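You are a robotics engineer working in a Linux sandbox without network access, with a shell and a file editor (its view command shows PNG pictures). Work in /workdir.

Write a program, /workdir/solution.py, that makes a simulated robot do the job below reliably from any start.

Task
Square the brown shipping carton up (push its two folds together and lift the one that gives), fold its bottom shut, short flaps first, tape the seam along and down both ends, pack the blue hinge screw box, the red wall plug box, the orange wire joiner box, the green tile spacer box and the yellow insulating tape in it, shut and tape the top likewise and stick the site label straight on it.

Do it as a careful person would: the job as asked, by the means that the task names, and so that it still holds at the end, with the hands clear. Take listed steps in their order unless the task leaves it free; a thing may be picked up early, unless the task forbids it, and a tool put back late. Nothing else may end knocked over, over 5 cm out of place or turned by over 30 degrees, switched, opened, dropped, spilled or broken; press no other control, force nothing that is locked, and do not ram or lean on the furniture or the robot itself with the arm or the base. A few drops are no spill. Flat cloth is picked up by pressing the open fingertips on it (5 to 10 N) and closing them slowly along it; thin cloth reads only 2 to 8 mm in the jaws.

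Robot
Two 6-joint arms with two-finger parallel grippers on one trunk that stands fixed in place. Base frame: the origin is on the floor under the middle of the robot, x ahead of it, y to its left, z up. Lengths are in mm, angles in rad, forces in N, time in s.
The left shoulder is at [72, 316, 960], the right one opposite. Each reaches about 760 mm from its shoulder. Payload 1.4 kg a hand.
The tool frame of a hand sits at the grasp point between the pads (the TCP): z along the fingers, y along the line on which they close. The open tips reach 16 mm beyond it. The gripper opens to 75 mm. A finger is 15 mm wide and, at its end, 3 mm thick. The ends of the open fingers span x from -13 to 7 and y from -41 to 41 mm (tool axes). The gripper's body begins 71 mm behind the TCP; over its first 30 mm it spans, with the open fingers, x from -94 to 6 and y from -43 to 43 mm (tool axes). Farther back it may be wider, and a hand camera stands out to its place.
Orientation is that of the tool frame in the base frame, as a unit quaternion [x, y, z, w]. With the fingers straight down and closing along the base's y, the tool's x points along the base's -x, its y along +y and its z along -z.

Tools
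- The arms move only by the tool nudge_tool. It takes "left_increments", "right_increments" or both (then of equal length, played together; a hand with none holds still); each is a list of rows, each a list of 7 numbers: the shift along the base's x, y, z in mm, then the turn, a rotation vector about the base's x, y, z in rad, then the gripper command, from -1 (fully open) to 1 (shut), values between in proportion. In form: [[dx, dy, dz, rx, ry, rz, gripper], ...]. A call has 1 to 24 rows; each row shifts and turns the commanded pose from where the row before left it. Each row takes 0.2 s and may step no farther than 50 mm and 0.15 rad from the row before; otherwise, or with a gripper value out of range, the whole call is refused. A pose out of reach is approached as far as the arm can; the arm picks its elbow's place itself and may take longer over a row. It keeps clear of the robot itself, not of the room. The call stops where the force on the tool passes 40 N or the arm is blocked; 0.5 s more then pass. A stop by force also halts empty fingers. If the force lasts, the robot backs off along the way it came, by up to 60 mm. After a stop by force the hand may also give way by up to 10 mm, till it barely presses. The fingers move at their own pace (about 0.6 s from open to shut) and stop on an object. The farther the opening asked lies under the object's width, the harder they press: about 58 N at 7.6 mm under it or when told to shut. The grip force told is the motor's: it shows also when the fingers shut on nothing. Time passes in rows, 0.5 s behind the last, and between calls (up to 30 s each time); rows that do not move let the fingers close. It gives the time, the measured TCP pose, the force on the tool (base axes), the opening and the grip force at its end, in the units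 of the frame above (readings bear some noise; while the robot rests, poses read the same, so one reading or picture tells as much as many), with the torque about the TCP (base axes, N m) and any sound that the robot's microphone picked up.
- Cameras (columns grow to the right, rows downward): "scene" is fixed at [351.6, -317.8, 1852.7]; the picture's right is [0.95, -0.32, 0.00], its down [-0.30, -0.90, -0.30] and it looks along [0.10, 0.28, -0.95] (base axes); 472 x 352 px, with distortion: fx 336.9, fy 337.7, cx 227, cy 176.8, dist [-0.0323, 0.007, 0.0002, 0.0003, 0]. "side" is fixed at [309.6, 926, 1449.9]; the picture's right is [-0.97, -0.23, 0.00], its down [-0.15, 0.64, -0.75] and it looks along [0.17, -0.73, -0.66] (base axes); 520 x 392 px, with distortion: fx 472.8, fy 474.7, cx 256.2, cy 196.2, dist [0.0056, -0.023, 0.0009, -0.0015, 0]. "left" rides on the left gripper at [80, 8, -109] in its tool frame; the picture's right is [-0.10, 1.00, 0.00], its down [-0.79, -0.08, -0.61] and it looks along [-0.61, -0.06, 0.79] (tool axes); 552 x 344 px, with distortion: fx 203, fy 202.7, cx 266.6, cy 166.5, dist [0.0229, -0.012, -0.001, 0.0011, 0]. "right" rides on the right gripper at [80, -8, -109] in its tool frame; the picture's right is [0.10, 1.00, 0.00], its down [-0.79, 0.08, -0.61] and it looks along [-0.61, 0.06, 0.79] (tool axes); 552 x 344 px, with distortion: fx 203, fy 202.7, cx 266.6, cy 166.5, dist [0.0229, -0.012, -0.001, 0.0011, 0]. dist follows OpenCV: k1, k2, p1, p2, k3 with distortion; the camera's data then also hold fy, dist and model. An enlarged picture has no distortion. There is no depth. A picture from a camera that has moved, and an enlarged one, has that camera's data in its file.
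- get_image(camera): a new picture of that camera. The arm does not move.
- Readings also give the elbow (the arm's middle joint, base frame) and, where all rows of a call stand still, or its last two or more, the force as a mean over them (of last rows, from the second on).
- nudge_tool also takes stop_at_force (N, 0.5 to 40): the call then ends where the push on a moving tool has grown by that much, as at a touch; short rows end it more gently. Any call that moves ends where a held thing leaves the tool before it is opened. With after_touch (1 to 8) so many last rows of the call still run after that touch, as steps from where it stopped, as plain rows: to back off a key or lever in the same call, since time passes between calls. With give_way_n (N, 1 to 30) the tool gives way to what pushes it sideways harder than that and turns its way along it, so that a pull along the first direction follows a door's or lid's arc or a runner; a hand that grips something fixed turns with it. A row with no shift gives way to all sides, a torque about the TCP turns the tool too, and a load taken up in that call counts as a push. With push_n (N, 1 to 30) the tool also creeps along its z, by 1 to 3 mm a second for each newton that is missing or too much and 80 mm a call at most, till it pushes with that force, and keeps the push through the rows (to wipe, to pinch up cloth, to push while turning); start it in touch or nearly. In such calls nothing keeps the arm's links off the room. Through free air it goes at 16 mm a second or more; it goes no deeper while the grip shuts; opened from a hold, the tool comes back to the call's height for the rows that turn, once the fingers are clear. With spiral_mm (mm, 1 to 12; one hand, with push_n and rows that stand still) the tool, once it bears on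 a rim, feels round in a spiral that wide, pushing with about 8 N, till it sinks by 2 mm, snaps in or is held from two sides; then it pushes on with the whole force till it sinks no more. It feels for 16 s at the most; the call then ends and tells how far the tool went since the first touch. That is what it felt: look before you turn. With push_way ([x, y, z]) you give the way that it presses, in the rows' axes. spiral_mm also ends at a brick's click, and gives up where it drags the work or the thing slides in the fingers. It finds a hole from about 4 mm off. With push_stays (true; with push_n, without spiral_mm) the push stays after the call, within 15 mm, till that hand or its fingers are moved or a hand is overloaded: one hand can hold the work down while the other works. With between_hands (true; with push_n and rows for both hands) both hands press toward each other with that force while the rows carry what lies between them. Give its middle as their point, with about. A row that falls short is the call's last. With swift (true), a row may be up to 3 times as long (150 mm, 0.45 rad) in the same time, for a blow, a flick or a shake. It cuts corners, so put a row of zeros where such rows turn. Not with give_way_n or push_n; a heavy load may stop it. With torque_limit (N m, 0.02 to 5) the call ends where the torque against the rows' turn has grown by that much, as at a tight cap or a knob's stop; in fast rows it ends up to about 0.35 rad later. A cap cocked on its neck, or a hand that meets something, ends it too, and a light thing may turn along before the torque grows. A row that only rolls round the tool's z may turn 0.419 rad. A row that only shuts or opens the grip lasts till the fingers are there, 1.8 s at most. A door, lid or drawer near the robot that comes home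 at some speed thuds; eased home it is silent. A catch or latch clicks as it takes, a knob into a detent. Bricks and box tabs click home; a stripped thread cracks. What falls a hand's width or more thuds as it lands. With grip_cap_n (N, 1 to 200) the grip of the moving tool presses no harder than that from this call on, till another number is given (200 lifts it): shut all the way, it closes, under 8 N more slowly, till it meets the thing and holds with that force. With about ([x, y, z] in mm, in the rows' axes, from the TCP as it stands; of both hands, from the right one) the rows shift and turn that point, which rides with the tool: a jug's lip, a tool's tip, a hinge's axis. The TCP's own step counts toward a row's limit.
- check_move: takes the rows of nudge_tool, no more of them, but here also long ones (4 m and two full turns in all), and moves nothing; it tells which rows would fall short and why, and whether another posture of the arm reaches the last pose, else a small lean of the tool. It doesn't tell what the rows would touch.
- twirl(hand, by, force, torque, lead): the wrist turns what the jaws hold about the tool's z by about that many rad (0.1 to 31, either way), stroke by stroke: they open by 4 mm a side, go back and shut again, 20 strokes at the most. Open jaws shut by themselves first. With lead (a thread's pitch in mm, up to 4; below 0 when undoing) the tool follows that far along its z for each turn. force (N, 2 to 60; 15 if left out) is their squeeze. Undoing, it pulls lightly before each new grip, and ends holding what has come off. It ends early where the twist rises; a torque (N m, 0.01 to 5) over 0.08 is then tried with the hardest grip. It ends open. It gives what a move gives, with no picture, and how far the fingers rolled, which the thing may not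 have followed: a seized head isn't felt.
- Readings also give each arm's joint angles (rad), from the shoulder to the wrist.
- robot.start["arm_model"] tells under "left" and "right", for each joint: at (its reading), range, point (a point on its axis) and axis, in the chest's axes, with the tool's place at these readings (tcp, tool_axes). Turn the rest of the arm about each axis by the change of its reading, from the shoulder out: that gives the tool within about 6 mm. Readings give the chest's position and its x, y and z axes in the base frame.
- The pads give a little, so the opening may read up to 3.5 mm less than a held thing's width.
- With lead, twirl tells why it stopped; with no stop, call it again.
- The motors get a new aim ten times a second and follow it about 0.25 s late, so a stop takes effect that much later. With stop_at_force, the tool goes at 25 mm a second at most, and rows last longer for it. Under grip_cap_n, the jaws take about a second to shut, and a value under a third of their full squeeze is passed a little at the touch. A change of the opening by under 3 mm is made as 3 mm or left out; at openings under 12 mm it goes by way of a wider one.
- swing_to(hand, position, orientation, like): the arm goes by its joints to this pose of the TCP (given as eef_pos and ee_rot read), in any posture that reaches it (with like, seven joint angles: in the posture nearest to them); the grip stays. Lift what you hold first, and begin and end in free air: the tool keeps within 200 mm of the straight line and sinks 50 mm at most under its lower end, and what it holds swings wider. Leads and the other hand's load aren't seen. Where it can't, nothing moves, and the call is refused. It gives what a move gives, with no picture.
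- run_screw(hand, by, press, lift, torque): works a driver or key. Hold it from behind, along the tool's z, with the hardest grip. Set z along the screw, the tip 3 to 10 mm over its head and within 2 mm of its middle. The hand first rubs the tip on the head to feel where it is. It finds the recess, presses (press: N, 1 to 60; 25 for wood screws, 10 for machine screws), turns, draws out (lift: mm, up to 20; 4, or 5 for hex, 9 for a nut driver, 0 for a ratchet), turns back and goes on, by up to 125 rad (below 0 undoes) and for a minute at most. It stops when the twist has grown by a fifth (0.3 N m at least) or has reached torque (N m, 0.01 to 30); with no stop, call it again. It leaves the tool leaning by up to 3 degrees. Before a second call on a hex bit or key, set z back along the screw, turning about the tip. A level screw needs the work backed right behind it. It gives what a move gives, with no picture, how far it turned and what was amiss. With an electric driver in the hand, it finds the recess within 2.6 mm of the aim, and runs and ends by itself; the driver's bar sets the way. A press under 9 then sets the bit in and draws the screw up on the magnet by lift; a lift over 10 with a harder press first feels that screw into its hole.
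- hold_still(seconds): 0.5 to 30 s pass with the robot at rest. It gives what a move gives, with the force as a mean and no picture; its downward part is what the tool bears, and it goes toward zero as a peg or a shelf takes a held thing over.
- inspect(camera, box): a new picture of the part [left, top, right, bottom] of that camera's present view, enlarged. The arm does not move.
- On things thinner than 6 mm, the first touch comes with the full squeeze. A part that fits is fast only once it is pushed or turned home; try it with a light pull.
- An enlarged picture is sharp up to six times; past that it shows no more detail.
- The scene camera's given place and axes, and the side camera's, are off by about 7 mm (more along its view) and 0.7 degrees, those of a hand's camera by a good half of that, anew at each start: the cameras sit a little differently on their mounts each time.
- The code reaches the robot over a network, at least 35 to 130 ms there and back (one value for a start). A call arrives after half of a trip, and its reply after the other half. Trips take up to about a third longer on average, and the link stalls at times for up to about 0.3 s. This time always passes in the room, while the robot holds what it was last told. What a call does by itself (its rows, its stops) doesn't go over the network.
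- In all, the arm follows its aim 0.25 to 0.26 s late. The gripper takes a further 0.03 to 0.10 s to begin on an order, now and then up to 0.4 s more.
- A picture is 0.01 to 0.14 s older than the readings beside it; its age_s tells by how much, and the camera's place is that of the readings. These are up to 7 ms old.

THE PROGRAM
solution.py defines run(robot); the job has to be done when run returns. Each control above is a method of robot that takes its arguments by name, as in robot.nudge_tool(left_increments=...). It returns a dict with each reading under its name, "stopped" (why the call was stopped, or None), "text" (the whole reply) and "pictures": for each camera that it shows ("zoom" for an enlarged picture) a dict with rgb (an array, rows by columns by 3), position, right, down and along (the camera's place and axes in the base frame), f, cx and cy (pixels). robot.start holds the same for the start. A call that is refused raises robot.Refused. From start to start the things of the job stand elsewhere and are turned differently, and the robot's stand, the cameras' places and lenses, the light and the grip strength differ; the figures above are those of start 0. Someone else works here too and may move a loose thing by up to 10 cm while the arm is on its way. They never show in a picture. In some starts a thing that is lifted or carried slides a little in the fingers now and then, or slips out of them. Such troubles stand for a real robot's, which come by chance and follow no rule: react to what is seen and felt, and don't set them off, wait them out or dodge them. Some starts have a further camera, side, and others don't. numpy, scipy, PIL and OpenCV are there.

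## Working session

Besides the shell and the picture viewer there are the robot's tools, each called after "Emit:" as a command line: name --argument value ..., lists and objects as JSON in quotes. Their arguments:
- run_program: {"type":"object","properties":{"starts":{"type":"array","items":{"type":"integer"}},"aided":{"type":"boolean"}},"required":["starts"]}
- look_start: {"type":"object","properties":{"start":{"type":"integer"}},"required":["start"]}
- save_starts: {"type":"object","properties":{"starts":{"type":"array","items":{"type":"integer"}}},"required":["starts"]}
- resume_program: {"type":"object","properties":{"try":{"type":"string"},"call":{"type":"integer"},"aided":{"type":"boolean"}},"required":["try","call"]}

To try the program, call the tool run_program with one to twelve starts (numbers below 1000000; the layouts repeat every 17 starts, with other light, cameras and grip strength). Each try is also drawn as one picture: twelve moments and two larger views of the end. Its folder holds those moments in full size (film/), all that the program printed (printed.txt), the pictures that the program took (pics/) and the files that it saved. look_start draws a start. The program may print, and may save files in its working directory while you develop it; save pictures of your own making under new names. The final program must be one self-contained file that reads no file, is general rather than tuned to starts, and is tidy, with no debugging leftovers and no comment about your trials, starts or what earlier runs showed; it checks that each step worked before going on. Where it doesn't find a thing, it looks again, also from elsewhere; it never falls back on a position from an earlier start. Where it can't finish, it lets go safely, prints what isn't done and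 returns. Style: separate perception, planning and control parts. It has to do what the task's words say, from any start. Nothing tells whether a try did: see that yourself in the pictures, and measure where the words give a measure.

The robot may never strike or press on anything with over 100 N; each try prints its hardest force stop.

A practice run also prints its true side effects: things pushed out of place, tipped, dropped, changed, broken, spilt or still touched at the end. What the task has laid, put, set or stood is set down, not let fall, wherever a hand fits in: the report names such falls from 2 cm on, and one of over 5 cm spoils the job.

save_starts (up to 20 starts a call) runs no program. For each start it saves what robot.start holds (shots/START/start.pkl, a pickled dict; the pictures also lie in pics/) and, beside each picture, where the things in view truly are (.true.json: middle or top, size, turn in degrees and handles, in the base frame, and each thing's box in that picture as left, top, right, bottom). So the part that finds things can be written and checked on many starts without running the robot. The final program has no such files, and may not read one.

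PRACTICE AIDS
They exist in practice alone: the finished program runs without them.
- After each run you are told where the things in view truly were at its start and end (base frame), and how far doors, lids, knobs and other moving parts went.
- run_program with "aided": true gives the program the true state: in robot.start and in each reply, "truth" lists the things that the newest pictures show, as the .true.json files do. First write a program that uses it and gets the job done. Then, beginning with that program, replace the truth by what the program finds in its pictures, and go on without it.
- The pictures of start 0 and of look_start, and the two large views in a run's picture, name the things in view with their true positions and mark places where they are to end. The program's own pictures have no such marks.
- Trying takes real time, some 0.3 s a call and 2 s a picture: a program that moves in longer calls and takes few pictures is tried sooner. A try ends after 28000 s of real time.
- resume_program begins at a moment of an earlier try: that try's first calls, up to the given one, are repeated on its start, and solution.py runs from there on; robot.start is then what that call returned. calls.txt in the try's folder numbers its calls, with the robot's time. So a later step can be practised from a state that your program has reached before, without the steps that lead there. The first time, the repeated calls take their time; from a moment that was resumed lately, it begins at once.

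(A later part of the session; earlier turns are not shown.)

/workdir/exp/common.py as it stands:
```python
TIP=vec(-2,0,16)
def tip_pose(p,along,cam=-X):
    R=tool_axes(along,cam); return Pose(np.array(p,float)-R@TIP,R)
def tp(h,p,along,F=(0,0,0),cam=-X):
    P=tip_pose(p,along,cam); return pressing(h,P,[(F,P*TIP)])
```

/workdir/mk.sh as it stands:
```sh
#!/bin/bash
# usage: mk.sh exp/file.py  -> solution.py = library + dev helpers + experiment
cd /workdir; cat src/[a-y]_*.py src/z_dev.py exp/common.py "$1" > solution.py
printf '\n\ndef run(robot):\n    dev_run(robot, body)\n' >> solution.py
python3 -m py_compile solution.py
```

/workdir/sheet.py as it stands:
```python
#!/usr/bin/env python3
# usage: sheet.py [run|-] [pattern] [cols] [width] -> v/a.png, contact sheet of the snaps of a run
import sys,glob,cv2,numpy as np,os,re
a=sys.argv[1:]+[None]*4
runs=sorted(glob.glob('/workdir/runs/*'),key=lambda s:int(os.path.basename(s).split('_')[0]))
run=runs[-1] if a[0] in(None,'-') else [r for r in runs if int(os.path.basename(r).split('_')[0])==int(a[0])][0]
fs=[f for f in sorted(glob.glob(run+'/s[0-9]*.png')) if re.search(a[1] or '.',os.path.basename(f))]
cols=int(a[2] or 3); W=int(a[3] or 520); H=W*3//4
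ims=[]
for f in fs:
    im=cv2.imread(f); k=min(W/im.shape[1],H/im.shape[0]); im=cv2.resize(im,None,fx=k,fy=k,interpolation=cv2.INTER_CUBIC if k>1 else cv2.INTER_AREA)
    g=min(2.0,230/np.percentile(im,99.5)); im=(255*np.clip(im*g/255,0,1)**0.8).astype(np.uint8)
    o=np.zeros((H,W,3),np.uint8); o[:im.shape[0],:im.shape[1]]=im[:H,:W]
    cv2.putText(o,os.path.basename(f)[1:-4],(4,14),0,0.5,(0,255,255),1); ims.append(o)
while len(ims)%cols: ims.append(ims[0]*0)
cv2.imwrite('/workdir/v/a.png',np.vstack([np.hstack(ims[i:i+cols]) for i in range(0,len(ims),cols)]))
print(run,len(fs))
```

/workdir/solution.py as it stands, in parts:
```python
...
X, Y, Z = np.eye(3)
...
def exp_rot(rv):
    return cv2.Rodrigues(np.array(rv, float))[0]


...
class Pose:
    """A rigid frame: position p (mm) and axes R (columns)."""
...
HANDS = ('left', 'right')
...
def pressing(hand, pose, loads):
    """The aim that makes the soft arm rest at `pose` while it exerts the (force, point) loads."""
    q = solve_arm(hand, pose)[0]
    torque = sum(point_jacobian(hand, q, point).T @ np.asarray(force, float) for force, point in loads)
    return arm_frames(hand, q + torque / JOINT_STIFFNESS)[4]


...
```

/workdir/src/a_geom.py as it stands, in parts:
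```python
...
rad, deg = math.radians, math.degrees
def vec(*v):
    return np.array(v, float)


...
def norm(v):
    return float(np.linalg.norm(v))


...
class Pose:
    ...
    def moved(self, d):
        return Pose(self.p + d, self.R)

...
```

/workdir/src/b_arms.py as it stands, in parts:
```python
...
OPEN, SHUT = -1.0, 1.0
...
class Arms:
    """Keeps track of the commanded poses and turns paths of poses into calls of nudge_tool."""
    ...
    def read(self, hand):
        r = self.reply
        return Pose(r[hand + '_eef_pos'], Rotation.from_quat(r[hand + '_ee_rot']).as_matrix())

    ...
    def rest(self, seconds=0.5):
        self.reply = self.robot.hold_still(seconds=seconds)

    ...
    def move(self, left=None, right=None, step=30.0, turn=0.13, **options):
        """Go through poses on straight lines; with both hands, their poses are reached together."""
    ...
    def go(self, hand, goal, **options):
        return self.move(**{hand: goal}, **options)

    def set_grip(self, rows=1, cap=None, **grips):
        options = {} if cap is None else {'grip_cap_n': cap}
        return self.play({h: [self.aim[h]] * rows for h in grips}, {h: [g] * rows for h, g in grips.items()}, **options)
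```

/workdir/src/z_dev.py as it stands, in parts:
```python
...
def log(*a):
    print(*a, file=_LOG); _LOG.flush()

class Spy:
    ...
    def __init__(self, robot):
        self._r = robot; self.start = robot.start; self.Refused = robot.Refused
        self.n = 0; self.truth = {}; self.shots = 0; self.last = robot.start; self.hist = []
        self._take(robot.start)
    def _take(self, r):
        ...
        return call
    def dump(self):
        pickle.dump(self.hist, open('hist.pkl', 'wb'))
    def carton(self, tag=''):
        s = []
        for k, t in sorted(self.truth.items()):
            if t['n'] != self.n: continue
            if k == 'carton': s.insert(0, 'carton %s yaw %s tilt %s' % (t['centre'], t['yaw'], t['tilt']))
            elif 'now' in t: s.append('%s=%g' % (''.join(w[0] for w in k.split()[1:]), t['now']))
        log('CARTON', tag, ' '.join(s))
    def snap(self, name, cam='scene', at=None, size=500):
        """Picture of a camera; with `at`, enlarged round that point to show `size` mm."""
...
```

```bash
cd /workdir; ./lg | cut -c1-200; ./sheet.py - . 3 500
```

```text
 #1 t1 nudge L [339.5 201. 958.5] F[0.2 -0.1 -0.1] w0.0 R [313.9 -112.9 958.5] F[-0.1 -0.1 0. ] w0.0
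 #2 t4 nudge L [468. 139.5 768.1] F[-0.2 0.3 0.2] w0.0 R [446.2 -297.1 769.2] F[0.2 0. 1.1] w0.0
 #3 t6 nudge L [464.4 138.7 756.2] F[-0.3 1.4 4.4] w0.0 R [446.5 -296.7 763.7] F[0.5 -0.3 0.4] w0.0
 #4 t8 nudge L [463.1 123.5 756.6] F[1.7 4.4 1.4] w0.0 R [447.1 -285. 762.7] F[-2.3 -6.4 0.6] w0.0
CARTON 5 carton [470.0, 2.0, 742.0] yaw -90.0 tilt 0 bbf=0 bw=178 fbf=0 lbf=0 ltf=0 lw=2 rtf=-0
 #5 t10 nudge L [463.2 120.1 757.2] F[-0.9 14.4 0.3] w0.0 R [446.2 -281.3 762.1] F[0.4 -15. 1. ] w0.0
CARTON 15 carton [470.0, 2.0, 742.0] yaw -90.0 tilt 0 bbf=0 bw=178 fbf=0 lbf=0 ltf=0 lw=2 rtf=-0
 #6 t12 nudge L [463. 116.6 758.3] F[1.6 24.6 2.1] w0.0 R [446.3 -277.6 762. ] F[-1.8 -24.4 0.9] w0.0
CARTON 25 carton [471.0, 2.0, 742.0] yaw -90.0 tilt 0 bbf=0 bw=178 fbf=0 lbf=0 ltf=0 lw=2 rtf=-0
 #7 t14 nudge L [462.8 123.3 756.5] F[-0.2 2.3 3. ] w0.0 R [444.3 -285.3 764.4] F[0.4 -1.1 1.2] w0.0 stops so far: 1 stopped in row 5 (right hand): the arm was blocked (hand on something outside); the
CARTON 32 carton [469.0, 1.0, 742.0] yaw -90.0 tilt 0 bbf=0 bw=178 fbf=0 lbf=0 ltf=0 lw=2 rtf=-0
 #8 t19 nudge L [457.6 126.1 756.4] F[0.2 2.2 1.3] w0.0 R [431.9 -282.8 766.3] F[-0.4 -0.7 0.7] w0.0 stops so far: 2 stopped in row 22 (right hand): the arm was blocked (hand on something outside); th
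CARTON 37 carton [462.0, 3.0, 742.0] yaw -91.0 tilt 0 bbf=0 bw=178 fbf=-0 lbf=0 ltf=0 lw=2 rtf=0.1
 #12 t25 nudge L [458.7 122.7 758.5] F[1.2 0.4 0.1] w0.0 R [437.1 -91.3 796.2] F[-0.8 -0.3 0.1] w0.0 stops so far: 2
CARTON 5 carton [462.0, -1.0, 742.0] yaw -91.0 tilt 0 bbf=0 btf=0 bw=178 fbf=-0 ftf=0.2 lbf=0 ltf=0 lw=2
 #13 t26 nudge L [458.6 122.6 758.4] F[1.3 0.7 -0.1] w0.0 R [436.3 -91.4 802.1] F[-1.6 0.2 -0.2] w0.0 stops so far: 2
CARTON 15 carton [462.0, -1.0, 742.0] yaw -91.0 tilt 0 bbf=0 btf=0 bw=178 fbf=-0 ftf=0.2 lbf=0 ltf=0 lw=2
 #14 t27 nudge L [458.5 122.6 758.4] F[1.2 -0.1 0. ] w0.0 R [436.1 -90.4 820.6] F[-1.1 -0.4 -1.7] w0.0 stops so far: 2
CARTON 30 carton [462.0, -1.0, 742.0] yaw -91.0 tilt 0 bbf=0 btf=0 bw=178 fbf=-0 ftf=0.2 lbf=0 ltf=0 lw=2
 #15 t32 nudge L [463.3 124.1 758.6] F[-2.5 0.3 1.1] w0.0 R [450.5 -267.2 767.4] F[-0.8 1.1 -0.4] w0.0 stops so far: 2
 #16 t34 nudge L [464.8 124.9 758.8] F[-1.4 -0.4 0.4] w0.0 R [451.2 -277.8 763.7] F[-1.2 0. 1.3] w0.0 stops so far: 2
 #17 t35 nudge L [464.6 124.7 856.5] F[-2.7 0. 0.2] w0.0 R [446.9 -282.8 854.3] F[-1.2 0.5 -0.7] w0.0 stops so far: 2
CARTON carton [463.0, -5.0, 742.0] yaw -92.0 tilt 0 bbf=0 btf=0 bw=178 lbf=0 ltf=0 lw=2 rtf=0.1
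 #18 t38 nudge L [467.5 135.5 765. ] F[-0.2 0.2 -0.1] w0.0 R [455.4 -298.6 776.1] F[-3. 1.5 4.7] w0.0 stops so far: 2
 #19 t39 nudge L [465.8 134.1 753.3] F[-2.3 0.1 4.1] w0.0 R [456.1 -296.8 776.1] F[-3. 0. 7.9] w0.0 stops so far: 2
 #20 t41 nudge L [463.2 106.5 758.4] F[-2.7 0.3 1.8] w0.0 R [458.3 -268.4 777.8] F[1. 0.3 5.5] w0.0 stops so far: 2
CARTON 5 carton [462.0, -21.0, 742.0] yaw -92.0 tilt 0 bbf=0 btf=0 bw=178 lbf=0 ltf=0 lw=2 rtf=0.1
 #21 t43 nudge L [453. 70.5 777.3] F[2.6 0.7 -1.9] w0.0 R [444.3 -231.5 786.5] F[0.8 -0.3 2. ] w0.0 stops so far: 2
CARTON 15 carton [462.0, -21.0, 742.0] yaw -92.0 tilt 0 bbf=0 btf=0 bw=178 fbf=0 lbf=0 ltf=0 lw=2 rtf=0.1
 #22 t45 nudge L [438.5 38. 797.2] F[-0.9 -0.6 -0.4] w0.0 R [429.1 -197.4 800.8] F[-1.3 0.9 0.6] w0.0 stops so far: 2
CARTON 25 carton [462.0, -21.0, 742.0] yaw -92.0 tilt 0 bbf=0 btf=0 bw=178 fbf=0 lbf=0 ltf=0 lw=2 rtf=0.1
 #23 t46 nudge L [429.2 18.3 813. ] F[0.5 0. 1.1] w0.0 R [422.6 -175.5 814.7] F[2.4 -2.1 -1.5] w0.0 stops so far: 2
CARTON 32 carton [462.0, -21.0, 742.0] yaw -92.0 tilt 0 bbf=0 btf=0 bw=178 fbf=0 lbf=0 ltf=0 lw=2 rtf=0.1
 #24 t48 nudge L [420.3 6.3 823.6] F[1.6 -0.3 -1. ] w0.0 R [417.8 -161.8 823.2] F[1.7 -1. -0.5] w0.0 stops so far: 2
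CARTON 37 carton [462.0, -21.0, 742.0] yaw -92.0 tilt 0 bbf=0 btf=0 bw=178 fbf=0 ftf=0.2 lbf=0 ltf=0 lw=2
 #28 t49 nudge L [420.3 5.9 823.5] F[-0.1 0.1 -1.1] w0.0 R [417.5 -160.9 829.8] F[-2.4 1.9 0.5] w0.0 stops so far: 2
CARTON 5 carton [462.0, -21.0, 742.0] yaw -92.0 tilt 0 bbf=0 btf=0 bw=178 fbf=0 ftf=0.2 lbf=0 ltf=0 lw=2
 #29 t50 nudge L [420.4 5.9 823.6] F[-0.5 1.3 -0.4] w0.0 R [418.8 -160.3 842.4] F[-1.5 2. -0.3] w0.0 stops so far: 2
CARTON 15 carton [462.0, -21.0, 742.0] yaw -92.0 tilt 0 bbf=0 btf=0 bw=178 fbf=0 ftf=0.2 lbf=0 ltf=0 lw=2
 #30 t52 nudge L [420.3 5.8 823.6] F[0. 0.9 -0.4] w0.0 R [422.9 -160.7 864.3] F[0.1 0.3 -0.7] w0.0 stops so far: 2
CARTON 30 carton [462.0, -21.0, 742.0] yaw -92.0 tilt 0 bbf=0 btf=0 bw=178 fbf=0 ftf=0.2 lbf=0 ltf=0 lw=2
 #31 t57 nudge L [465.9 129.3 758.8] F[-2.9 0.1 1.2] w0.0 R [453.6 -281.9 778.9] F[-2.7 3.6 7.8] w0.0 stops so far: 2
 #32 t58 nudge L [467.2 128.9 853.4] F[2. 0.7 -0.7] w0.0 R [451.2 -295.1 853.2] F[0.6 -0.5 -1.5] w0.0 stops so far: 2
CARTON carton [462.0, -21.0, 742.0] yaw -92.0 tilt 0 bbf=0 btf=0 bw=178 lbf=0 ltf=0 lw=2 rtf=0.1
/workdir/runs/006_start8 6
```

View /workdir/v/a.png

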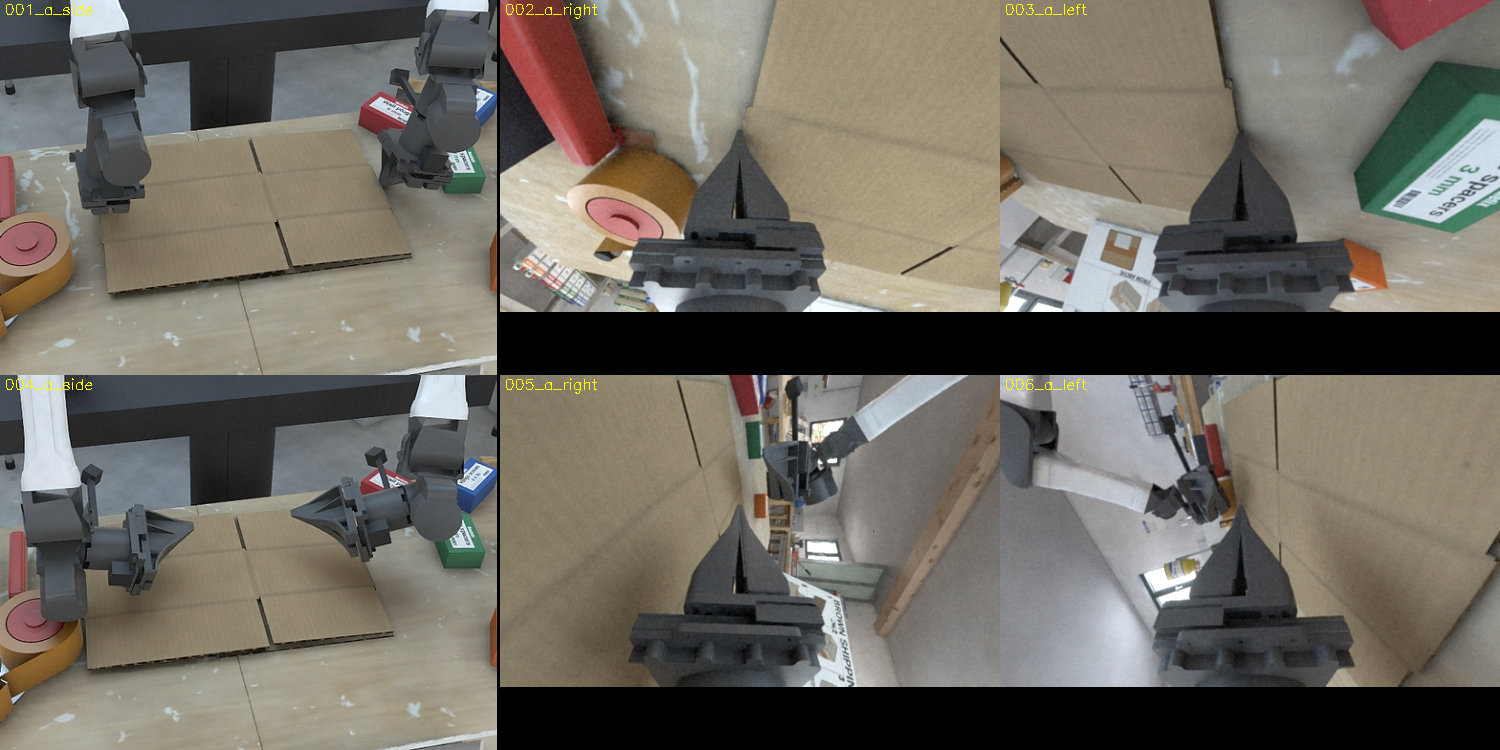

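```bash
cd /workdir; cat >> exp/common.py <<'E'
def settle(A,h,goal,n=3,tol=0.7):
    for i in range(n):
        m=A.read(h); e=goal.p-m.p
        if norm(e)<tol: break
        A.go(h,A.aim[h].moved(e))
def touch_z(A,h,p,along,cam=-X,F=2.5):
    A.go(h,tp(h,p,along,(0,0,-F),cam),step=4)
    return (A.read(h)*TIP)
E
cat > exp/e4.py <<'E'
def body(r):
    A=Arms(r)
    A.set_grip(right=SHUT,left=SHUT)
    aL=(1,0,-1.1); cL=Y; aR=(0.1,0.2,-1)
    A.move(right=[tip_pose((470,-220,850),aR),tip_pose((470,-220,765),aR)],left=[tip_pose((328,-25,850),aL,cL),tip_pose((326,-25,765),aL,cL)])
    touch_z(A,'right',(470,-220,753),aR,F=6)
    t=touch_z(A,'left',(326,-25,740),aL,cL); log('table',t)
    r.snap('a','left')
    z=t[2]+5.5
    g=tip_pose((324,-25,z),aL,cL); A.go('left',g); settle(A,'left',g)
    r.snap('b','left')
    A.go('left',A.aim['left'].moved(vec(24,0,0)),step=4)
    r.snap('c','left'); r.carton()
    t=A.read('left')*TIP; log(t)
    A.go('left',tp('left',(t[0],t[1],742),aL,(1,0,-8),cL),step=5)
    r.snap('d','left'); r.carton()
    A.move(right=[tip_pose((470,-220,790),aR),tip_pose((440,-300,790),aR),tip_pose((440,-300,750),aR)])
    A.go('right',tp('right',(440,-298,740),aR,(0,0,-1)),step=5)
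    A.go('right',tp('right',(440,-290,741),aR,(0,3,0)),step=5)
    r.carton()
    for a in (8,15,25,40,55,70,90,105,120):
        f=a/90
        A.move(right=tp('right',(440,-120-155*np.cos(rad(a))-6*np.sin(rad(a)),738+155*np.sin(rad(a))),(0.1,0.2+0.5*f,-1),(0,2,1)),step=12)
        r.carton(a)
        if a in (25,90,120): r.snap('e','side',(470,-80,780),700)
    for a in (105,90,75,60):
        f=a/90
        A.move(right=tp('right',(440,-120-155*np.cos(rad(a))-6*np.sin(rad(a)),738+155*np.sin(rad(a))),(0.1,0.2+0.5*f,-1),(0,0,0)),step=12)
        r.carton(a)
    A.rest(5); r.carton()
    r.snap('f','side',(470,-80,780),700)
E
./mk.sh exp/e4.py
```

```text
(no output)
```

Emit:
run_program --starts '[8]' --aided true

```text
start 8: the program ran to its end; ended at 49 s after 35 calls; force stops 0; side effects: px carton front bottom is still touched; px carton right is still touched; picture: runs/007_start8/film.png
truly, at the start (base frame, mm): brown shipping carton middle [470.0, 0.0, 742.0], turned -90.0 degrees; blue hinge screw box middle [334.0, 324.0, 759.0], turned 128.0 degrees; brown shipping carton inside top [425.0, 0.0, 828.0], turned -90.0 degrees; red wall plug box middle [338.0, 191.0, 760.0], turned 36.0 degrees; orange wire joiner box middle [647.0, 234.0, 758.0], turned 154.0 degrees; green tile spacer box middle [455.0, 246.0, 757.0], turned -9.0 degrees; yellow insulating tape middle [480.0, 332.0, 749.0], turned 23.0 degrees; site label middle [390.0, -515.0, 815.0], turned -90.0 degrees; brown shipping carton back bottom flap middle [376.0, -170.0, 752.0], turned to 0.0 degrees (shut 90.0, open 0.0); brown shipping carton front bottom flap middle [376.0, 0.0, 742.0], turned to 0.0 degrees (shut 90.0, open 0.0); brown shipping carton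 back wall middle [470.0, -170.0, 752.0], turned to 178.0 degrees (shut 90.0, open 0.0); brown shipping carton left bottom flap middle [380.0, 35.0, 749.0], turned to 0.0 degrees (shut 90.0, open 0.0); brown shipping carton left wall middle [470.0, 35.0, 749.0], turned to 2.0 degrees (shut 90.0, open 0.0); brown shipping carton back top flap middle [564.0, -170.0, 752.0], turned to 0.0 degrees (shut 90.0, open 0.0); brown shipping carton right top flap middle [560.0, -205.0, 745.0], turned to -0.0 degrees (shut 90.0, open 0.0); brown shipping carton left top flap middle [560.0, 35.0, 749.0], turned to 0.0 degrees (shut 90.0, open 0.0)
truly, at the end (base frame, mm): brown shipping carton middle [476.0, 6.0, 742.0], turned -90.0 degrees; blue hinge screw box middle [334.0, 324.0, 759.0], turned 128.0 degrees; brown shipping carton inside top [431.0, 6.0, 829.0], turned -90.0 degrees; red wall plug box middle [338.0, 191.0, 760.0], turned 36.0 degrees; orange wire joiner box middle [647.0, 234.0, 758.0], turned 154.0 degrees; green tile spacer box middle [455.0, 246.0, 757.0], turned -9.0 degrees; yellow insulating tape middle [480.0, 332.0, 749.0], turned 23.0 degrees; site label middle [390.0, -515.0, 815.0], turned -90.0 degrees; brown shipping carton front bottom flap middle [382.0, 5.0, 742.0], turned to -0.0 degrees (shut 90.0, open 0.0); brown shipping carton right wall middle [477.0, -159.0, 816.0], turned to 59.5 degrees (shut 90.0, open 0.0); brown shipping carton right bottom flap middle [387.0, -159.0, 816.0], turned to 0.0 degrees (shut 90.0, open 0.0); brown shipping carton left bottom flap middle [385.0, 84.0, 818.0], turned to 0.2 degrees (shut 90.0, open 0.0); brown shipping carton back wall middle [476.0, -80.0, 892.0], turned to 120.5 degrees (shut 90.0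, open 0.0); brown shipping carton back bottom flap middle [382.0, -81.0, 892.0], turned to 0.0 degrees (shut 90.0, open 0.0); brown shipping carton right top flap middle [567.0, -158.0, 816.0], turned to 0.0 degrees (shut 90.0, open 0.0); brown shipping carton left wall middle [475.0, 84.0, 818.0], turned to 59.5 degrees (shut 90.0, open 0.0)
truly, parts that move: brown shipping carton back bottom flap turns from 90 (shut) to 0 (open) degrees: 0 at the start, 0 to 0 on the way, 0 at the end; brown shipping carton front bottom flap turns from 90 (shut) to 0 (open) degrees: 0 at the start, -0.1 to 0 on the way, -0 at the end; brown shipping carton back wall turns from 90 (shut) to 0 (open) degrees: 178 at the start, 62.6 to 178 on the way, 120.5 at the end; brown shipping carton left bottom flap turns from 90 (shut) to 0 (open) degrees: 0 at the start, 0 to 0.2 on the way, 0.2 at the end; brown shipping carton left wall turns from 90 (shut) to 0 (open) degrees: 2 at the start, 2 to 86.3 on the way, 59.5 at the end; brown shipping carton back top flap turns from 90 (shut) to 0 (open) degrees: 0 at the start, 0 to 0 on the way, 0 at the end; brown shipping carton right top flap turns from 90 (shut) to 0 (open) degrees: -0 at the start, -0 to -0 on the way, 0 at the end; brown shipping carton left top flap turns from 90 (shut) to 0 (open) degrees: 0 at the start, 0 to 0 on the way, 0 at the end
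```

```bash
cd /workdir; ./lg | cut -c1-200; ./sheet.py - . 4 450
```

```text
 #1 t1 nudge L [339.5 201.1 958.5] F[0. 0. -0.1] w0.0 R [313.9 -112.9 958.5] F[-0.1 -0.1 0. ] w0.0
 #2 t6 nudge L [314. -23.5 781.4] F[0.2 -0.6 0.1] w0.0 R [467. -223.4 784.7] F[0. 0.2 1.4] w0.0
 #3 t8 nudge L [313.8 -23.6 781.3] F[0.4 0.3 1.8] w0.0 R [462.2 -224.3 765.3] F[-0.6 -1.3 4.7] w0.0
 #4 t10 nudge L [311.9 -21.1 756. ] F[-1.3 2.1 5.1] w0.0 R [462.4 -225.3 765. ] F[-0.3 -0.2 3.2] w0.0
table [322.6 -23. 744.1]
 #6 t11 nudge L [312.5 -19.7 757.7] F[0.5 0.1 -1.2] w0.0 R [462.3 -225.3 765. ] F[-0.7 -0.9 5. ] w0.0
 #7 t12 nudge L [313.2 -24.7 761.3] F[0.7 0.5 0.1] w0.0 R [462.3 -225.3 765. ] F[-1.3 0.2 3.6] w0.0
 #8 t13 nudge L [314.5 -24.4 763.6] F[-0.3 -1. -0.2] w0.0 R [462.3 -225.3 765. ] F[-0.4 -0.2 4.2] w0.0
 #9 t14 nudge L [312.3 -22.8 761.5] F[0. -0.8 -0.1] w0.0 R [462.3 -225.3 765. ] F[0.4 0.3 4.7] w0.0
 #11 t16 nudge L [331.4 -21.4 763.3] F[-1.5 1.8 1.5] w0.0 R [462.5 -225.4 765. ] F[-0.8 -0.6 4.1] w0.0
CARTON bbf=0 btf=0 bw=178 fbf=-0.1 ftf=-0 lbf=0.1 lw=2 rtf=0
[342.1 -23.3 751.4]
 #13 t18 nudge L [330. -21.5 758.6] F[-3.1 0.7 11.2] w0.0 R [462.8 -225.3 766.8] F[0. -0.4 7.4] w0.0
CARTON bbf=0 btf=0 bw=178 fbf=-0.1 ftf=-0 lbf=0.2 lw=2 rtf=0
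 #15 t21 nudge L [329.7 -21.3 757.7] F[-2.2 0.4 9. ] w0.0 R [437.7 -304.4 770.2] F[-0.7 0.6 0.2] w0.0
 #16 t22 nudge L [329.7 -21.3 757.6] F[-2.4 0.7 10.3] w0.0 R [437. -303.5 757.7] F[0.4 -1. 1. ] w0.0
 #17 t24 nudge L [329.8 -21.3 757.6] F[-1.7 0.6 10. ] w0.0 R [436.1 -292.9 758.4] F[-0.3 -4.2 1.6] w0.0
CARTON bbf=0 btf=0 bw=178 fbf=-0 lbf=0.2 lw=2 rtf=0
 #18 t25 nudge L [331. -19.8 757.5] F[-0.7 1.7 9.5] w0.0 R [440.5 -287.9 773.8] F[2.6 -3.1 -1.7] w0.0
CARTON 8 bbf=0 btf=0 bw=173 fbf=-0 lbf=0.2 lw=7 rtf=0
 #19 t26 nudge L [331.2 -19.6 757.5] F[-1. 0.7 8.3] w0.0 R [441.9 -285. 792. ] F[3.2 -2.6 -1.2] w0.0
CARTON 15 bbf=0 btf=0 bw=166.8 fbf=-0 lbf=0.2 lw=13.2 rtf=0
 #20 t27 nudge L [331.2 -19.5 757.5] F[-1.6 2.1 8.8] w0.0 R [441.4 -278. 815.6] F[0.4 -2.5 -3.1] w0.0
CARTON 25 bbf=0 btf=0 bw=158.5 fbf=-0 ftf=0 lbf=0.2 lw=21.5 rtf=0
 #22 t29 nudge L [331.3 -19.4 757.3] F[-1. 2.7 7.9] w0.0 R [441.9 -259.9 850.6] F[0.9 -4.2 1.5] w0.0
CARTON 40 carton [476.0, 5.0, 742.0] yaw -90.0 tilt 0 bbf=0 btf=0 bw=145 fbf=-0 lbf=0.2 lw=35 rtf=0
 #23 t30 nudge L [331.4 -19.2 757.3] F[-1.9 1.1 9.6] w0.0 R [442.5 -232.3 881.7] F[-1.1 -4.2 0.6] w0.0
CARTON 55 carton [476.0, 6.0, 742.0] yaw -90.0 tilt 0 bbf=0 btf=0 bw=130.9 fbf=-0 lbf=0.2 lw=49.1 rtf=0
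 #24 t32 nudge L [331.3 -19.2 757.2] F[-1.4 1.5 10.1] w0.0 R [440.4 -187.1 901. ] F[-2.5 -3. -0.2] w0.0
CARTON 70 carton [476.0, 6.0, 742.0] yaw -90.0 tilt 0 bbf=0 btf=0 bw=113.3 fbf=-0 ftf=0 lbf=0.2 lw=66.7 rtf=0
 #25 t33 nudge L [331.4 -19.2 757.2] F[-1.3 0.9 10.2] w0.0 R [438.5 -134.5 910.6] F[-1.9 -2.1 -0.5] w0.0
CARTON 90 carton [476.0, 6.0, 742.0] yaw -90.0 tilt 0 bbf=0 btf=0 bw=93.7 fbf=-0 ftf=0 lbf=0.2 lw=86.3 rtf=0
 #27 t35 nudge L [331.4 -19.2 757.2] F[-0.9 0.5 9. ] w0.0 R [438.7 -92. 908.7] F[-0.9 -1. 0.4] w0.0
CARTON 105 carton [476.0, 6.0, 742.0] yaw -90.0 tilt 0 bbf=0 btf=0 bw=77.6 fbf=-0 lbf=0.2 rbf=0 rtf=0 rw=102.4
 #28 t37 nudge L [331.4 -19.2 757.2] F[-1.6 0.6 9.5] w0.0 R [439.1 -54. 895.9] F[0.9 -0.6 0.3] w0.0
CARTON 120 carton [476.0, 6.0, 742.0] yaw -90.0 tilt 0 bbf=0 btf=0 bw=62.6 fbf=-0 lbf=0.2 rbf=0 rtf=0 rw=117.4
 #30 t38 nudge L [331.4 -19.2 757.2] F[-1.7 0.3 9.6] w0.0 R [433.3 -95.8 895.6] F[-0.5 0.1 -1.1] w0.0
CARTON 105 carton [476.0, 6.0, 742.0] yaw -90.0 tilt 0 bbf=0 btf=0 bw=77.4 fbf=-0 lbf=0.2 rbf=0 rtf=0 rw=102.6
 #31 t40 nudge L [331.4 -19.2 757.2] F[-1.2 1.2 9.3] w0.0 R [433.4 -135.2 900.7] F[-1.8 0.3 -0.8] w0.0
CARTON 90 carton [476.0, 6.0, 742.0] yaw -90.0 tilt 0 bbf=0 btf=0 bw=93.3 fbf=-0 lbf=0.2 rbf=0 rtf=0 rw=86.7
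 #32 t41 nudge L [331.4 -19.2 757.2] F[-0.7 1.6 10. ] w0.0 R [434.5 -173.7 899. ] F[-2.7 0.2 -1.1] w0.0
CARTON 75 carton [476.0, 6.0, 742.0] yaw -90.0 tilt 0 bbf=0 btf=0 bw=108.1 fbf=-0 lbf=0.2 rbf=0 rtf=0 rw=71.9
 #33 t43 nudge L [331.4 -19.2 757.2] F[-1.3 0.7 9.8] w0.0 R [437. -208.3 889.4] F[-1.2 0.1 0.3] w0.0
CARTON 60 carton [476.0, 6.0, 742.0] yaw -90.0 tilt 0 bbf=0 bw=120.4 fbf=-0 lbf=0.2 lw=59.6 rbf=0 rtf=0 rw=59.6
 #34 t48 hold_ L [331.5 -19.2 757.2] F[-1.5 0.8 9.7] w0.0 R [437.1 -208.3 889.3] F[-0.7 0.1 -0.1] w0.0
CARTON carton [476.0, 6.0, 742.0] yaw -90.0 tilt 0 bbf=0 bw=120.5 fbf=-0 lbf=0.2 lw=59.5 rbf=0 rtf=0 rw=59.5
/workdir/runs/007_start8 8
```

View /workdir/v/a.png

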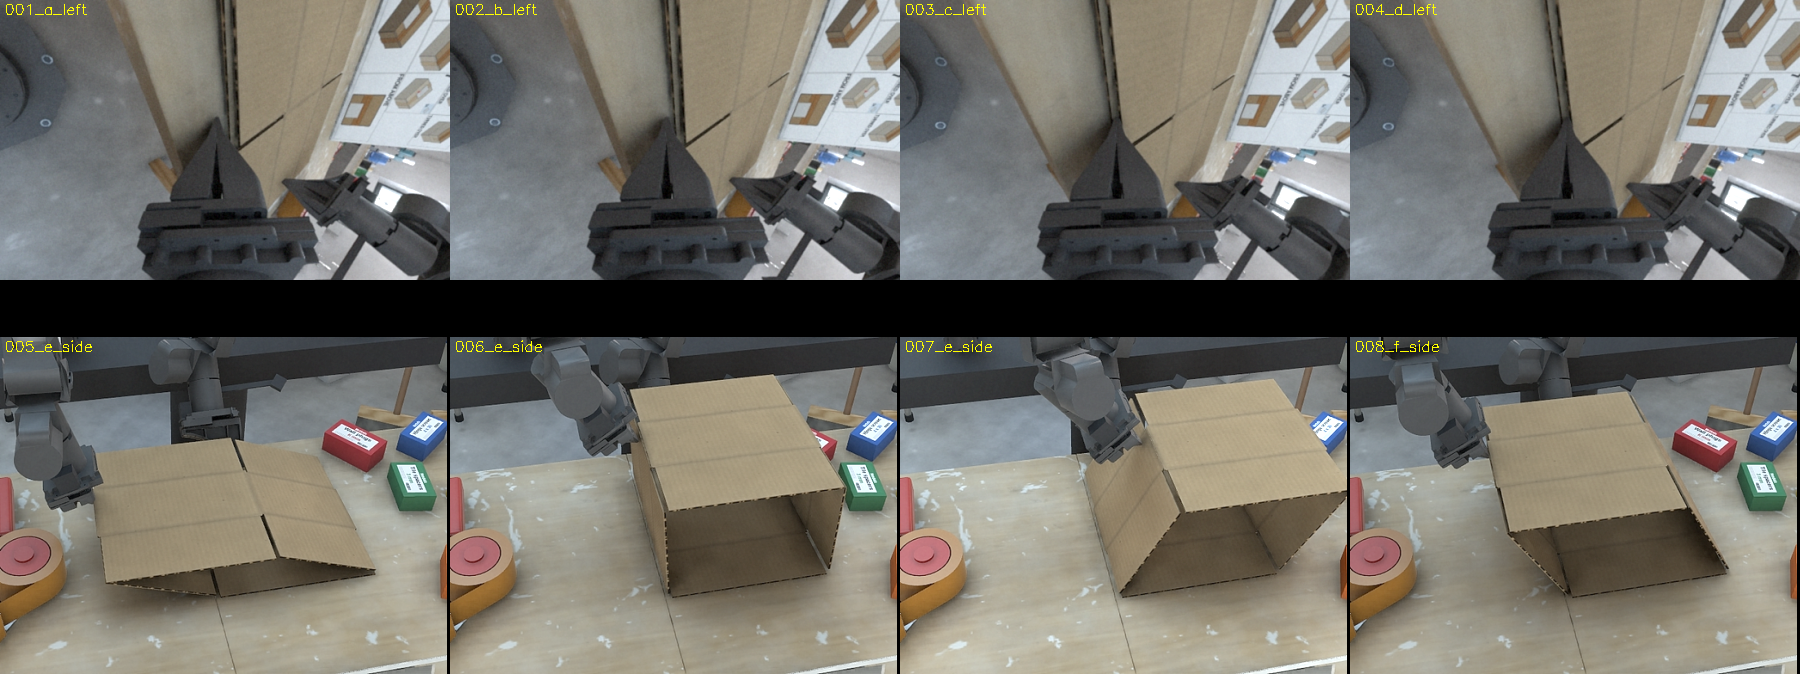

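```bash
cd /workdir
cat >> src/z_dev.py <<'E'

def resume(r, run, call):
    """Arms with the aims that they had after that call of an earlier try."""
    import glob
    A = Arms(r)
    H = pickle.load(open(glob.glob('/workdir/runs/%03d_*/hist.pkl' % run)[0], 'rb'))
    base = H[0][1] if H[0][0] == 0 else None
    if base is None:
        st = pickle.load(open('/workdir/shots/8/start.pkl', 'rb'))
        base = ({h: (np.array(st[h + '_eef_pos']), Rotation.from_quat(st[h + '_ee_rot']).as_matrix()) for h in HANDS}, {h: -1 for h in HANDS})
    aim = {h: Pose(*base[0][h]) for h in HANDS}; grip = dict(base[1])
    for e in H:
        if e[0] == 0 or e[0] > call: continue
        n, name, kw, rep = e
        for h in HANDS:
            rows = kw.get(h + '_increments', []) if name == 'nudge_tool' else []
            for row in rows:
                aim[h] = Pose(aim[h].p + row[:3], exp_rot(row[3:6]) @ aim[h].R); grip[h] = row[6]
            if rows and (rep['stopped'] or h + ' hand fell short' in rep['text']):
                aim[h] = Pose(rep[h + '_eef_pos'], Rotation.from_quat(rep[h + '_ee_rot']).as_matrix())
    A.aim, A.grip = aim, grip
    r.hist = [e for e in H if e[0] <= call]; r.n = call
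    return A

def fresh(r):
    A = Arms(r)
    r.hist.append((0, ({h: (A.aim[h].p, A.aim[h].R) for h in HANDS}, dict(A.grip))))
    return A
E
cat > exp/e5.py <<'E'
def body(r):
    A=resume(r,7,34)
    def arc(a,F=(0,0,0),R=155):
        f=min(a,100)/90
        A.move(right=tp('right',(440,-114-R*np.cos(rad(a))-6*np.sin(rad(a)),738+R*np.sin(rad(a))),(0.1,0.2+0.5*f,-1),F),step=15)
        r.carton(a)
    for a in (45,30,15): arc(a)
    r.snap('a','side',(470,-80,780),700)
    for a in (30,50,70,90,110,130,140): arc(a,(0,1,0))
    r.snap('b','side',(470,-80,780),700)
    A.rest(5); r.carton()
    for a in (125,110,90,70,50,30): arc(a)
    r.snap('c','side',(470,-80,780),700)
E
./mk.sh exp/e5.py
```

```text
(no output)
```

Emit:
resume_program --try "007_start8" --call 34 --aided true

```text
start 8: the program ran to its end; ended at 52 s after 3 calls; force stops 0; side effects: px carton front bottom is still touched; picture: runs/008_start8/film.png
truly, at the start (base frame, mm): brown shipping carton middle [470.0, 0.0, 742.0], turned -90.0 degrees; blue hinge screw box middle [334.0, 324.0, 759.0], turned 128.0 degrees; brown shipping carton inside top [425.0, 0.0, 828.0], turned -90.0 degrees; red wall plug box middle [338.0, 191.0, 760.0], turned 36.0 degrees; orange wire joiner box middle [647.0, 234.0, 758.0], turned 154.0 degrees; green tile spacer box middle [455.0, 246.0, 757.0], turned -9.0 degrees; yellow insulating tape middle [480.0, 332.0, 749.0], turned 23.0 degrees; site label middle [390.0, -515.0, 815.0], turned -90.0 degrees; brown shipping carton back bottom flap middle [376.0, -170.0, 752.0], turned to 0.0 degrees (shut 90.0, open 0.0); brown shipping carton front bottom flap middle [376.0, 0.0, 742.0], turned to 0.0 degrees (shut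 90.0, open 0.0); brown shipping carton back wall middle [470.0, -170.0, 752.0], turned to 178.0 degrees (shut 90.0, open 0.0); brown shipping carton left bottom flap middle [380.0, 35.0, 749.0], turned to 0.0 degrees (shut 90.0, open 0.0); brown shipping carton left wall middle [470.0, 35.0, 749.0], turned to 2.0 degrees (shut 90.0, open 0.0); brown shipping carton back top flap middle [564.0, -170.0, 752.0], turned to 0.0 degrees (shut 90.0, open 0.0); brown shipping carton right top flap middle [560.0, -205.0, 745.0], turned to -0.0 degrees (shut 90.0, open 0.0); brown shipping carton left top flap middle [560.0, 35.0, 749.0], turned to 0.0 degrees (shut 90.0, open 0.0)
truly, at the end (base frame, mm): brown shipping carton middle [476.0, 6.0, 742.0], turned -90.0 degrees; blue hinge screw box middle [334.0, 324.0, 759.0], turned 128.0 degrees; brown shipping carton inside top [431.0, 6.0, 829.0], turned -90.0 degrees; red wall plug box middle [338.0, 191.0, 760.0], turned 36.0 degrees; orange wire joiner box middle [647.0, 234.0, 758.0], turned 154.0 degrees; green tile spacer box middle [455.0, 246.0, 757.0], turned -9.0 degrees; yellow insulating tape middle [480.0, 332.0, 749.0], turned 23.0 degrees; site label middle [390.0, -515.0, 815.0], turned -90.0 degrees; brown shipping carton front bottom flap middle [382.0, 5.0, 742.0], turned to -0.0 degrees (shut 90.0, open 0.0); brown shipping carton right wall middle [477.0, -174.0, 804.0], turned to 46.8 degrees (shut 90.0, open 0.0); brown shipping carton right bottom flap middle [387.0, -174.0, 804.0], turned to 0.0 degrees (shut 90.0, open 0.0); brown shipping carton left bottom flap middle [385.0, 68.0, 807.0], turned to 0.2 degrees (shut 90.0, open 0.0); red tape gun middle [494.0, -391.0, 769.0], turned 2.0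 degrees; brown shipping carton back bottom flap middle [383.0, -111.0, 870.0], turned to 0.0 degrees (shut 90.0, open 0.0); brown shipping carton right top flap middle [567.0, -173.0, 804.0], turned to 0.0 degrees (shut 90.0, open 0.0); brown shipping carton left wall middle [475.0, 69.0, 807.0], turned to 46.8 degrees (shut 90.0, open 0.0)
truly, parts that move: brown shipping carton back bottom flap turns from 90 (shut) to 0 (open) degrees: 0 at the start, 0 to 0 on the way, 0 at the end; brown shipping carton front bottom flap turns from 90 (shut) to 0 (open) degrees: 0 at the start, -0.1 to 0 on the way, -0 at the end; brown shipping carton back wall turns from 90 (shut) to 0 (open) degrees: 178 at the start, 62.6 to 178 on the way, 133.2 at the end; brown shipping carton left bottom flap turns from 90 (shut) to 0 (open) degrees: 0 at the start, 0 to 0.2 on the way, 0.2 at the end; brown shipping carton left wall turns from 90 (shut) to 0 (open) degrees: 2 at the start, 2 to 117.4 on the way, 46.8 at the end; brown shipping carton back top flap turns from 90 (shut) to 0 (open) degrees: 0 at the start, 0 to 0 on the way, 0 at the end; brown shipping carton right top flap turns from 90 (shut) to 0 (open) degrees: -0 at the start, -0 to -0 on the way, 0 at the end; brown shipping carton left top flap turns from 90 (shut) to 0 (open) degrees: 0 at the start, 0 to 0 on the way, 0 at the end
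Traceback (most recent call last):
  File "solution.py", line 303, in dev_run
    body(spy)
    ~~~~^^^^^
  File "solution.py", line 355, in body
    r.snap('a','side',(470,-80,780),700)
    ~~~~~~^^^^^^^^^^^^^^^^^^^^^^^^^^^^^^
  File "solution.py", line 289, in snap
    c = self.start['pictures'][cam]; h, w = c['rgb'].shape[:2]
        ~~~~~~~~~~~~~~~~~~~~~~^^^^^
KeyError: 'side'
```

```bash
cd /workdir; ./lg | cut -c1-200 | sed 's/ [a-z][a-z]f=[-0-9.]*//g; s/nudge L.* R /R /'; ./sheet.py - . 4 450
```

```text
 #35 t50 R [437.3 -232.7 865.6] F[1.4 0. 0.5] w0.0
CARTON 45 carton [476.0, 6.0, 742.0] yaw -90.0 tilt 0 bw=130.9 lw=49.1
 #36 t51 R [438.3 -253.9 833.8] F[-0.1 0.4 -0.4] w0.0
CARTON 30 carton [476.0, 6.0, 742.0] yaw -90.0 tilt 0 bw=133.2 lw=46.8
 #37 t52 R [438.8 -267.8 796.7] F[-1.7 0.1 2.1] w0.0
CARTON 15 carton [476.0, 6.0, 742.0] yaw -90.0 tilt 0 bw=133.2 lw=46.8
Traceback (most recent call last):
 File "solution.py", line 303, in dev_run
 body(spy)
 ~~~~^^^^^
 File "solution.py", line 355, in body
 r.snap('a','side',(470,-80,780),700)
 ~~~~~~^^^^^^^^^^^^^^^^^^^^^^^^^^^^^^
 File "solution.py", line 289, in snap
 c = self.start['pictures'][cam]; h, w = c['rgb'].shape[:2]
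 ~~~~~~~~~~~~~~~~~~~~~~^^^^^
KeyError: 'side'
Traceback (most recent call last):
  File "/workdir/./sheet.py", line 16, in <module>
    cv2.imwrite('/workdir/v/a.png',np.vstack([np.hstack(ims[i:i+cols]) for i in range(0,len(ims),cols)]))
                                   ~~~~~~~~~^^^^^^^^^^^^^^^^^^^^^^^^^^^^^^^^^^^^^^^^^^^^^^^^^^^^^^^^^^^^
ValueError: need at least one array to concatenate
```

```bash
cd /workdir; python3 - <<'E'
s=open('src/z_dev.py').read()
s=s.replace("c = self.start['pictures'][cam]; h, w","c = self.cam(cam); h, w")
s=s.replace("    def dump(self):","""    def cam(self, name):
        if name not in self.cams: self.cams[name] = self.get_image(camera=name)['pictures'][name]
        return self.cams[name]
    def dump(self):""")
s=s.replace("self.hist = []\n","self.hist = []; self.cams = dict(robot.start.get('pictures', {}))\n")
open('src/z_dev.py','w').write(s)
E
./mk.sh exp/e5.py
```

```text
(no output)
```

Emit:
resume_program --try "007_start8" --call 34 --aided true

```text
start 8: the program ran to its end; ended at 77 s after 21 calls; force stops 0; side effects: px carton front bottom is still touched; picture: runs/009_start8/film.png
truly, at the start (base frame, mm): brown shipping carton middle [470.0, 0.0, 742.0], turned -90.0 degrees; blue hinge screw box middle [334.0, 324.0, 759.0], turned 128.0 degrees; brown shipping carton inside top [425.0, 0.0, 828.0], turned -90.0 degrees; red wall plug box middle [338.0, 191.0, 760.0], turned 36.0 degrees; orange wire joiner box middle [647.0, 234.0, 758.0], turned 154.0 degrees; green tile spacer box middle [455.0, 246.0, 757.0], turned -9.0 degrees; yellow insulating tape middle [480.0, 332.0, 749.0], turned 23.0 degrees; site label middle [390.0, -515.0, 815.0], turned -90.0 degrees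; brown shipping carton back bottom flap middle [376.0, -170.0, 752.0], turned to 0.0 degrees (shut 90.0, open 0.0); brown shipping carton front bottom flap middle [376.0, 0.0, 742.0], turned to 0.0 degrees (shut 90.0, open 0.0); brown shipping carton back wall middle [470.0, -170.0, 752.0], turned to 178.0 degrees (shut 90.0, open 0.0); brown shipping carton left bottom flap middle [380.0, 35.0, 749.0], turned to 0.0 degrees (shut 90.0, open 0.0); brown shipping carton left wall middle [470.0, 35.0, 749.0], turned to 2.0 degrees (shut 90.0, open 0.0); brown shipping carton back top flap middle [564.0, -170.0, 752.0], turned to 0.0 degrees (shut 90.0, open 0.0); brown shipping carton right top flap middle [560.0, -205.0, 745.0], turned to -0.0 degrees (shut 90.0, open 0.0); brown shipping carton left top flap middle [560.0, 35.0, 749.0], turned to 0.0 degrees (shut 90.0, open 0.0)
truly, at the end (base frame, mm): brown shipping carton middle [477.0, 8.0, 742.0], turned -89.0 degrees; blue hinge screw box middle [334.0, 324.0, 759.0], turned 128.0 degrees; brown shipping carton inside top [432.0, 8.0, 829.0], turned -89.0 degrees; red wall plug box middle [337.0, 193.0, 760.0], turned 35.0 degrees; orange wire joiner box middle [647.0, 234.0, 758.0], turned 154.0 degrees; green tile spacer box middle [455.0, 246.0, 757.0], turned -9.0 degrees; yellow insulating tape middle [480.0, 332.0, 749.0], turned 23.0 degrees; site label middle [390.0, -515.0, 815.0], turned -90.0 degrees; brown shipping carton front bottom flap middle [383.0, 7.0, 742.0], turned to -0.0 degrees (shut 90.0, open 0.0); brown shipping carton right bottom flap middle [389.0, -114.0, 829.0], turned to 0.0 degrees (shut 90.0, open 0.0); brown shipping carton right wall middle [479.0, -113.0, 829.0], turned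 to 90.6 degrees (shut 90.0, open 0.0); red tape gun middle [494.0, -391.0, 769.0], turned 2.0 degrees; brown shipping carton back bottom flap middle [383.0, 9.0, 915.0], turned to -0.1 degrees (shut 90.0, open 0.0); brown shipping carton left bottom flap middle [385.0, 129.0, 829.0], turned to 1.3 degrees (shut 90.0, open 0.0); brown shipping carton right top flap middle [569.0, -111.0, 829.0], turned to 0.0 degrees (shut 90.0, open 0.0); brown shipping carton back wall middle [477.0, 10.0, 915.0], turned to 89.4 degrees (shut 90.0, open 0.0)
truly, parts that move: brown shipping carton back bottom flap turns from 90 (shut) to 0 (open) degrees: 0 at the start, -0.1 to 0 on the way, -0.1 at the end; brown shipping carton front bottom flap turns from 90 (shut) to 0 (open) degrees: 0 at the start, 0 to 0 on the way, -0 at the end; brown shipping carton back wall turns from 90 (shut) to 0 (open) degrees: 178 at the start, 45 to 178 on the way, 89.4 at the end; brown shipping carton left bottom flap turns from 90 (shut) to 0 (open) degrees: 0 at the start, 0 to 1.3 on the way, 1.3 at the end; brown shipping carton left wall turns from 90 (shut) to 0 (open) degrees: 2 at the start, 2 to 90.6 on the way, 90.6 at the end; brown shipping carton back top flap turns from 90 (shut) to 0 (open) degrees: 0 at the start, 0 to 0 on the way, 0 at the end; brown shipping carton right top flap turns from 90 (shut) to 0 (open) degrees: -0 at the start, -0 to -0 on the way, 0 at the end; brown shipping carton left top flap turns from 90 (shut) to 0 (open) degrees: 0 at the start, 0 to 0 on the way, 0 at the end
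```

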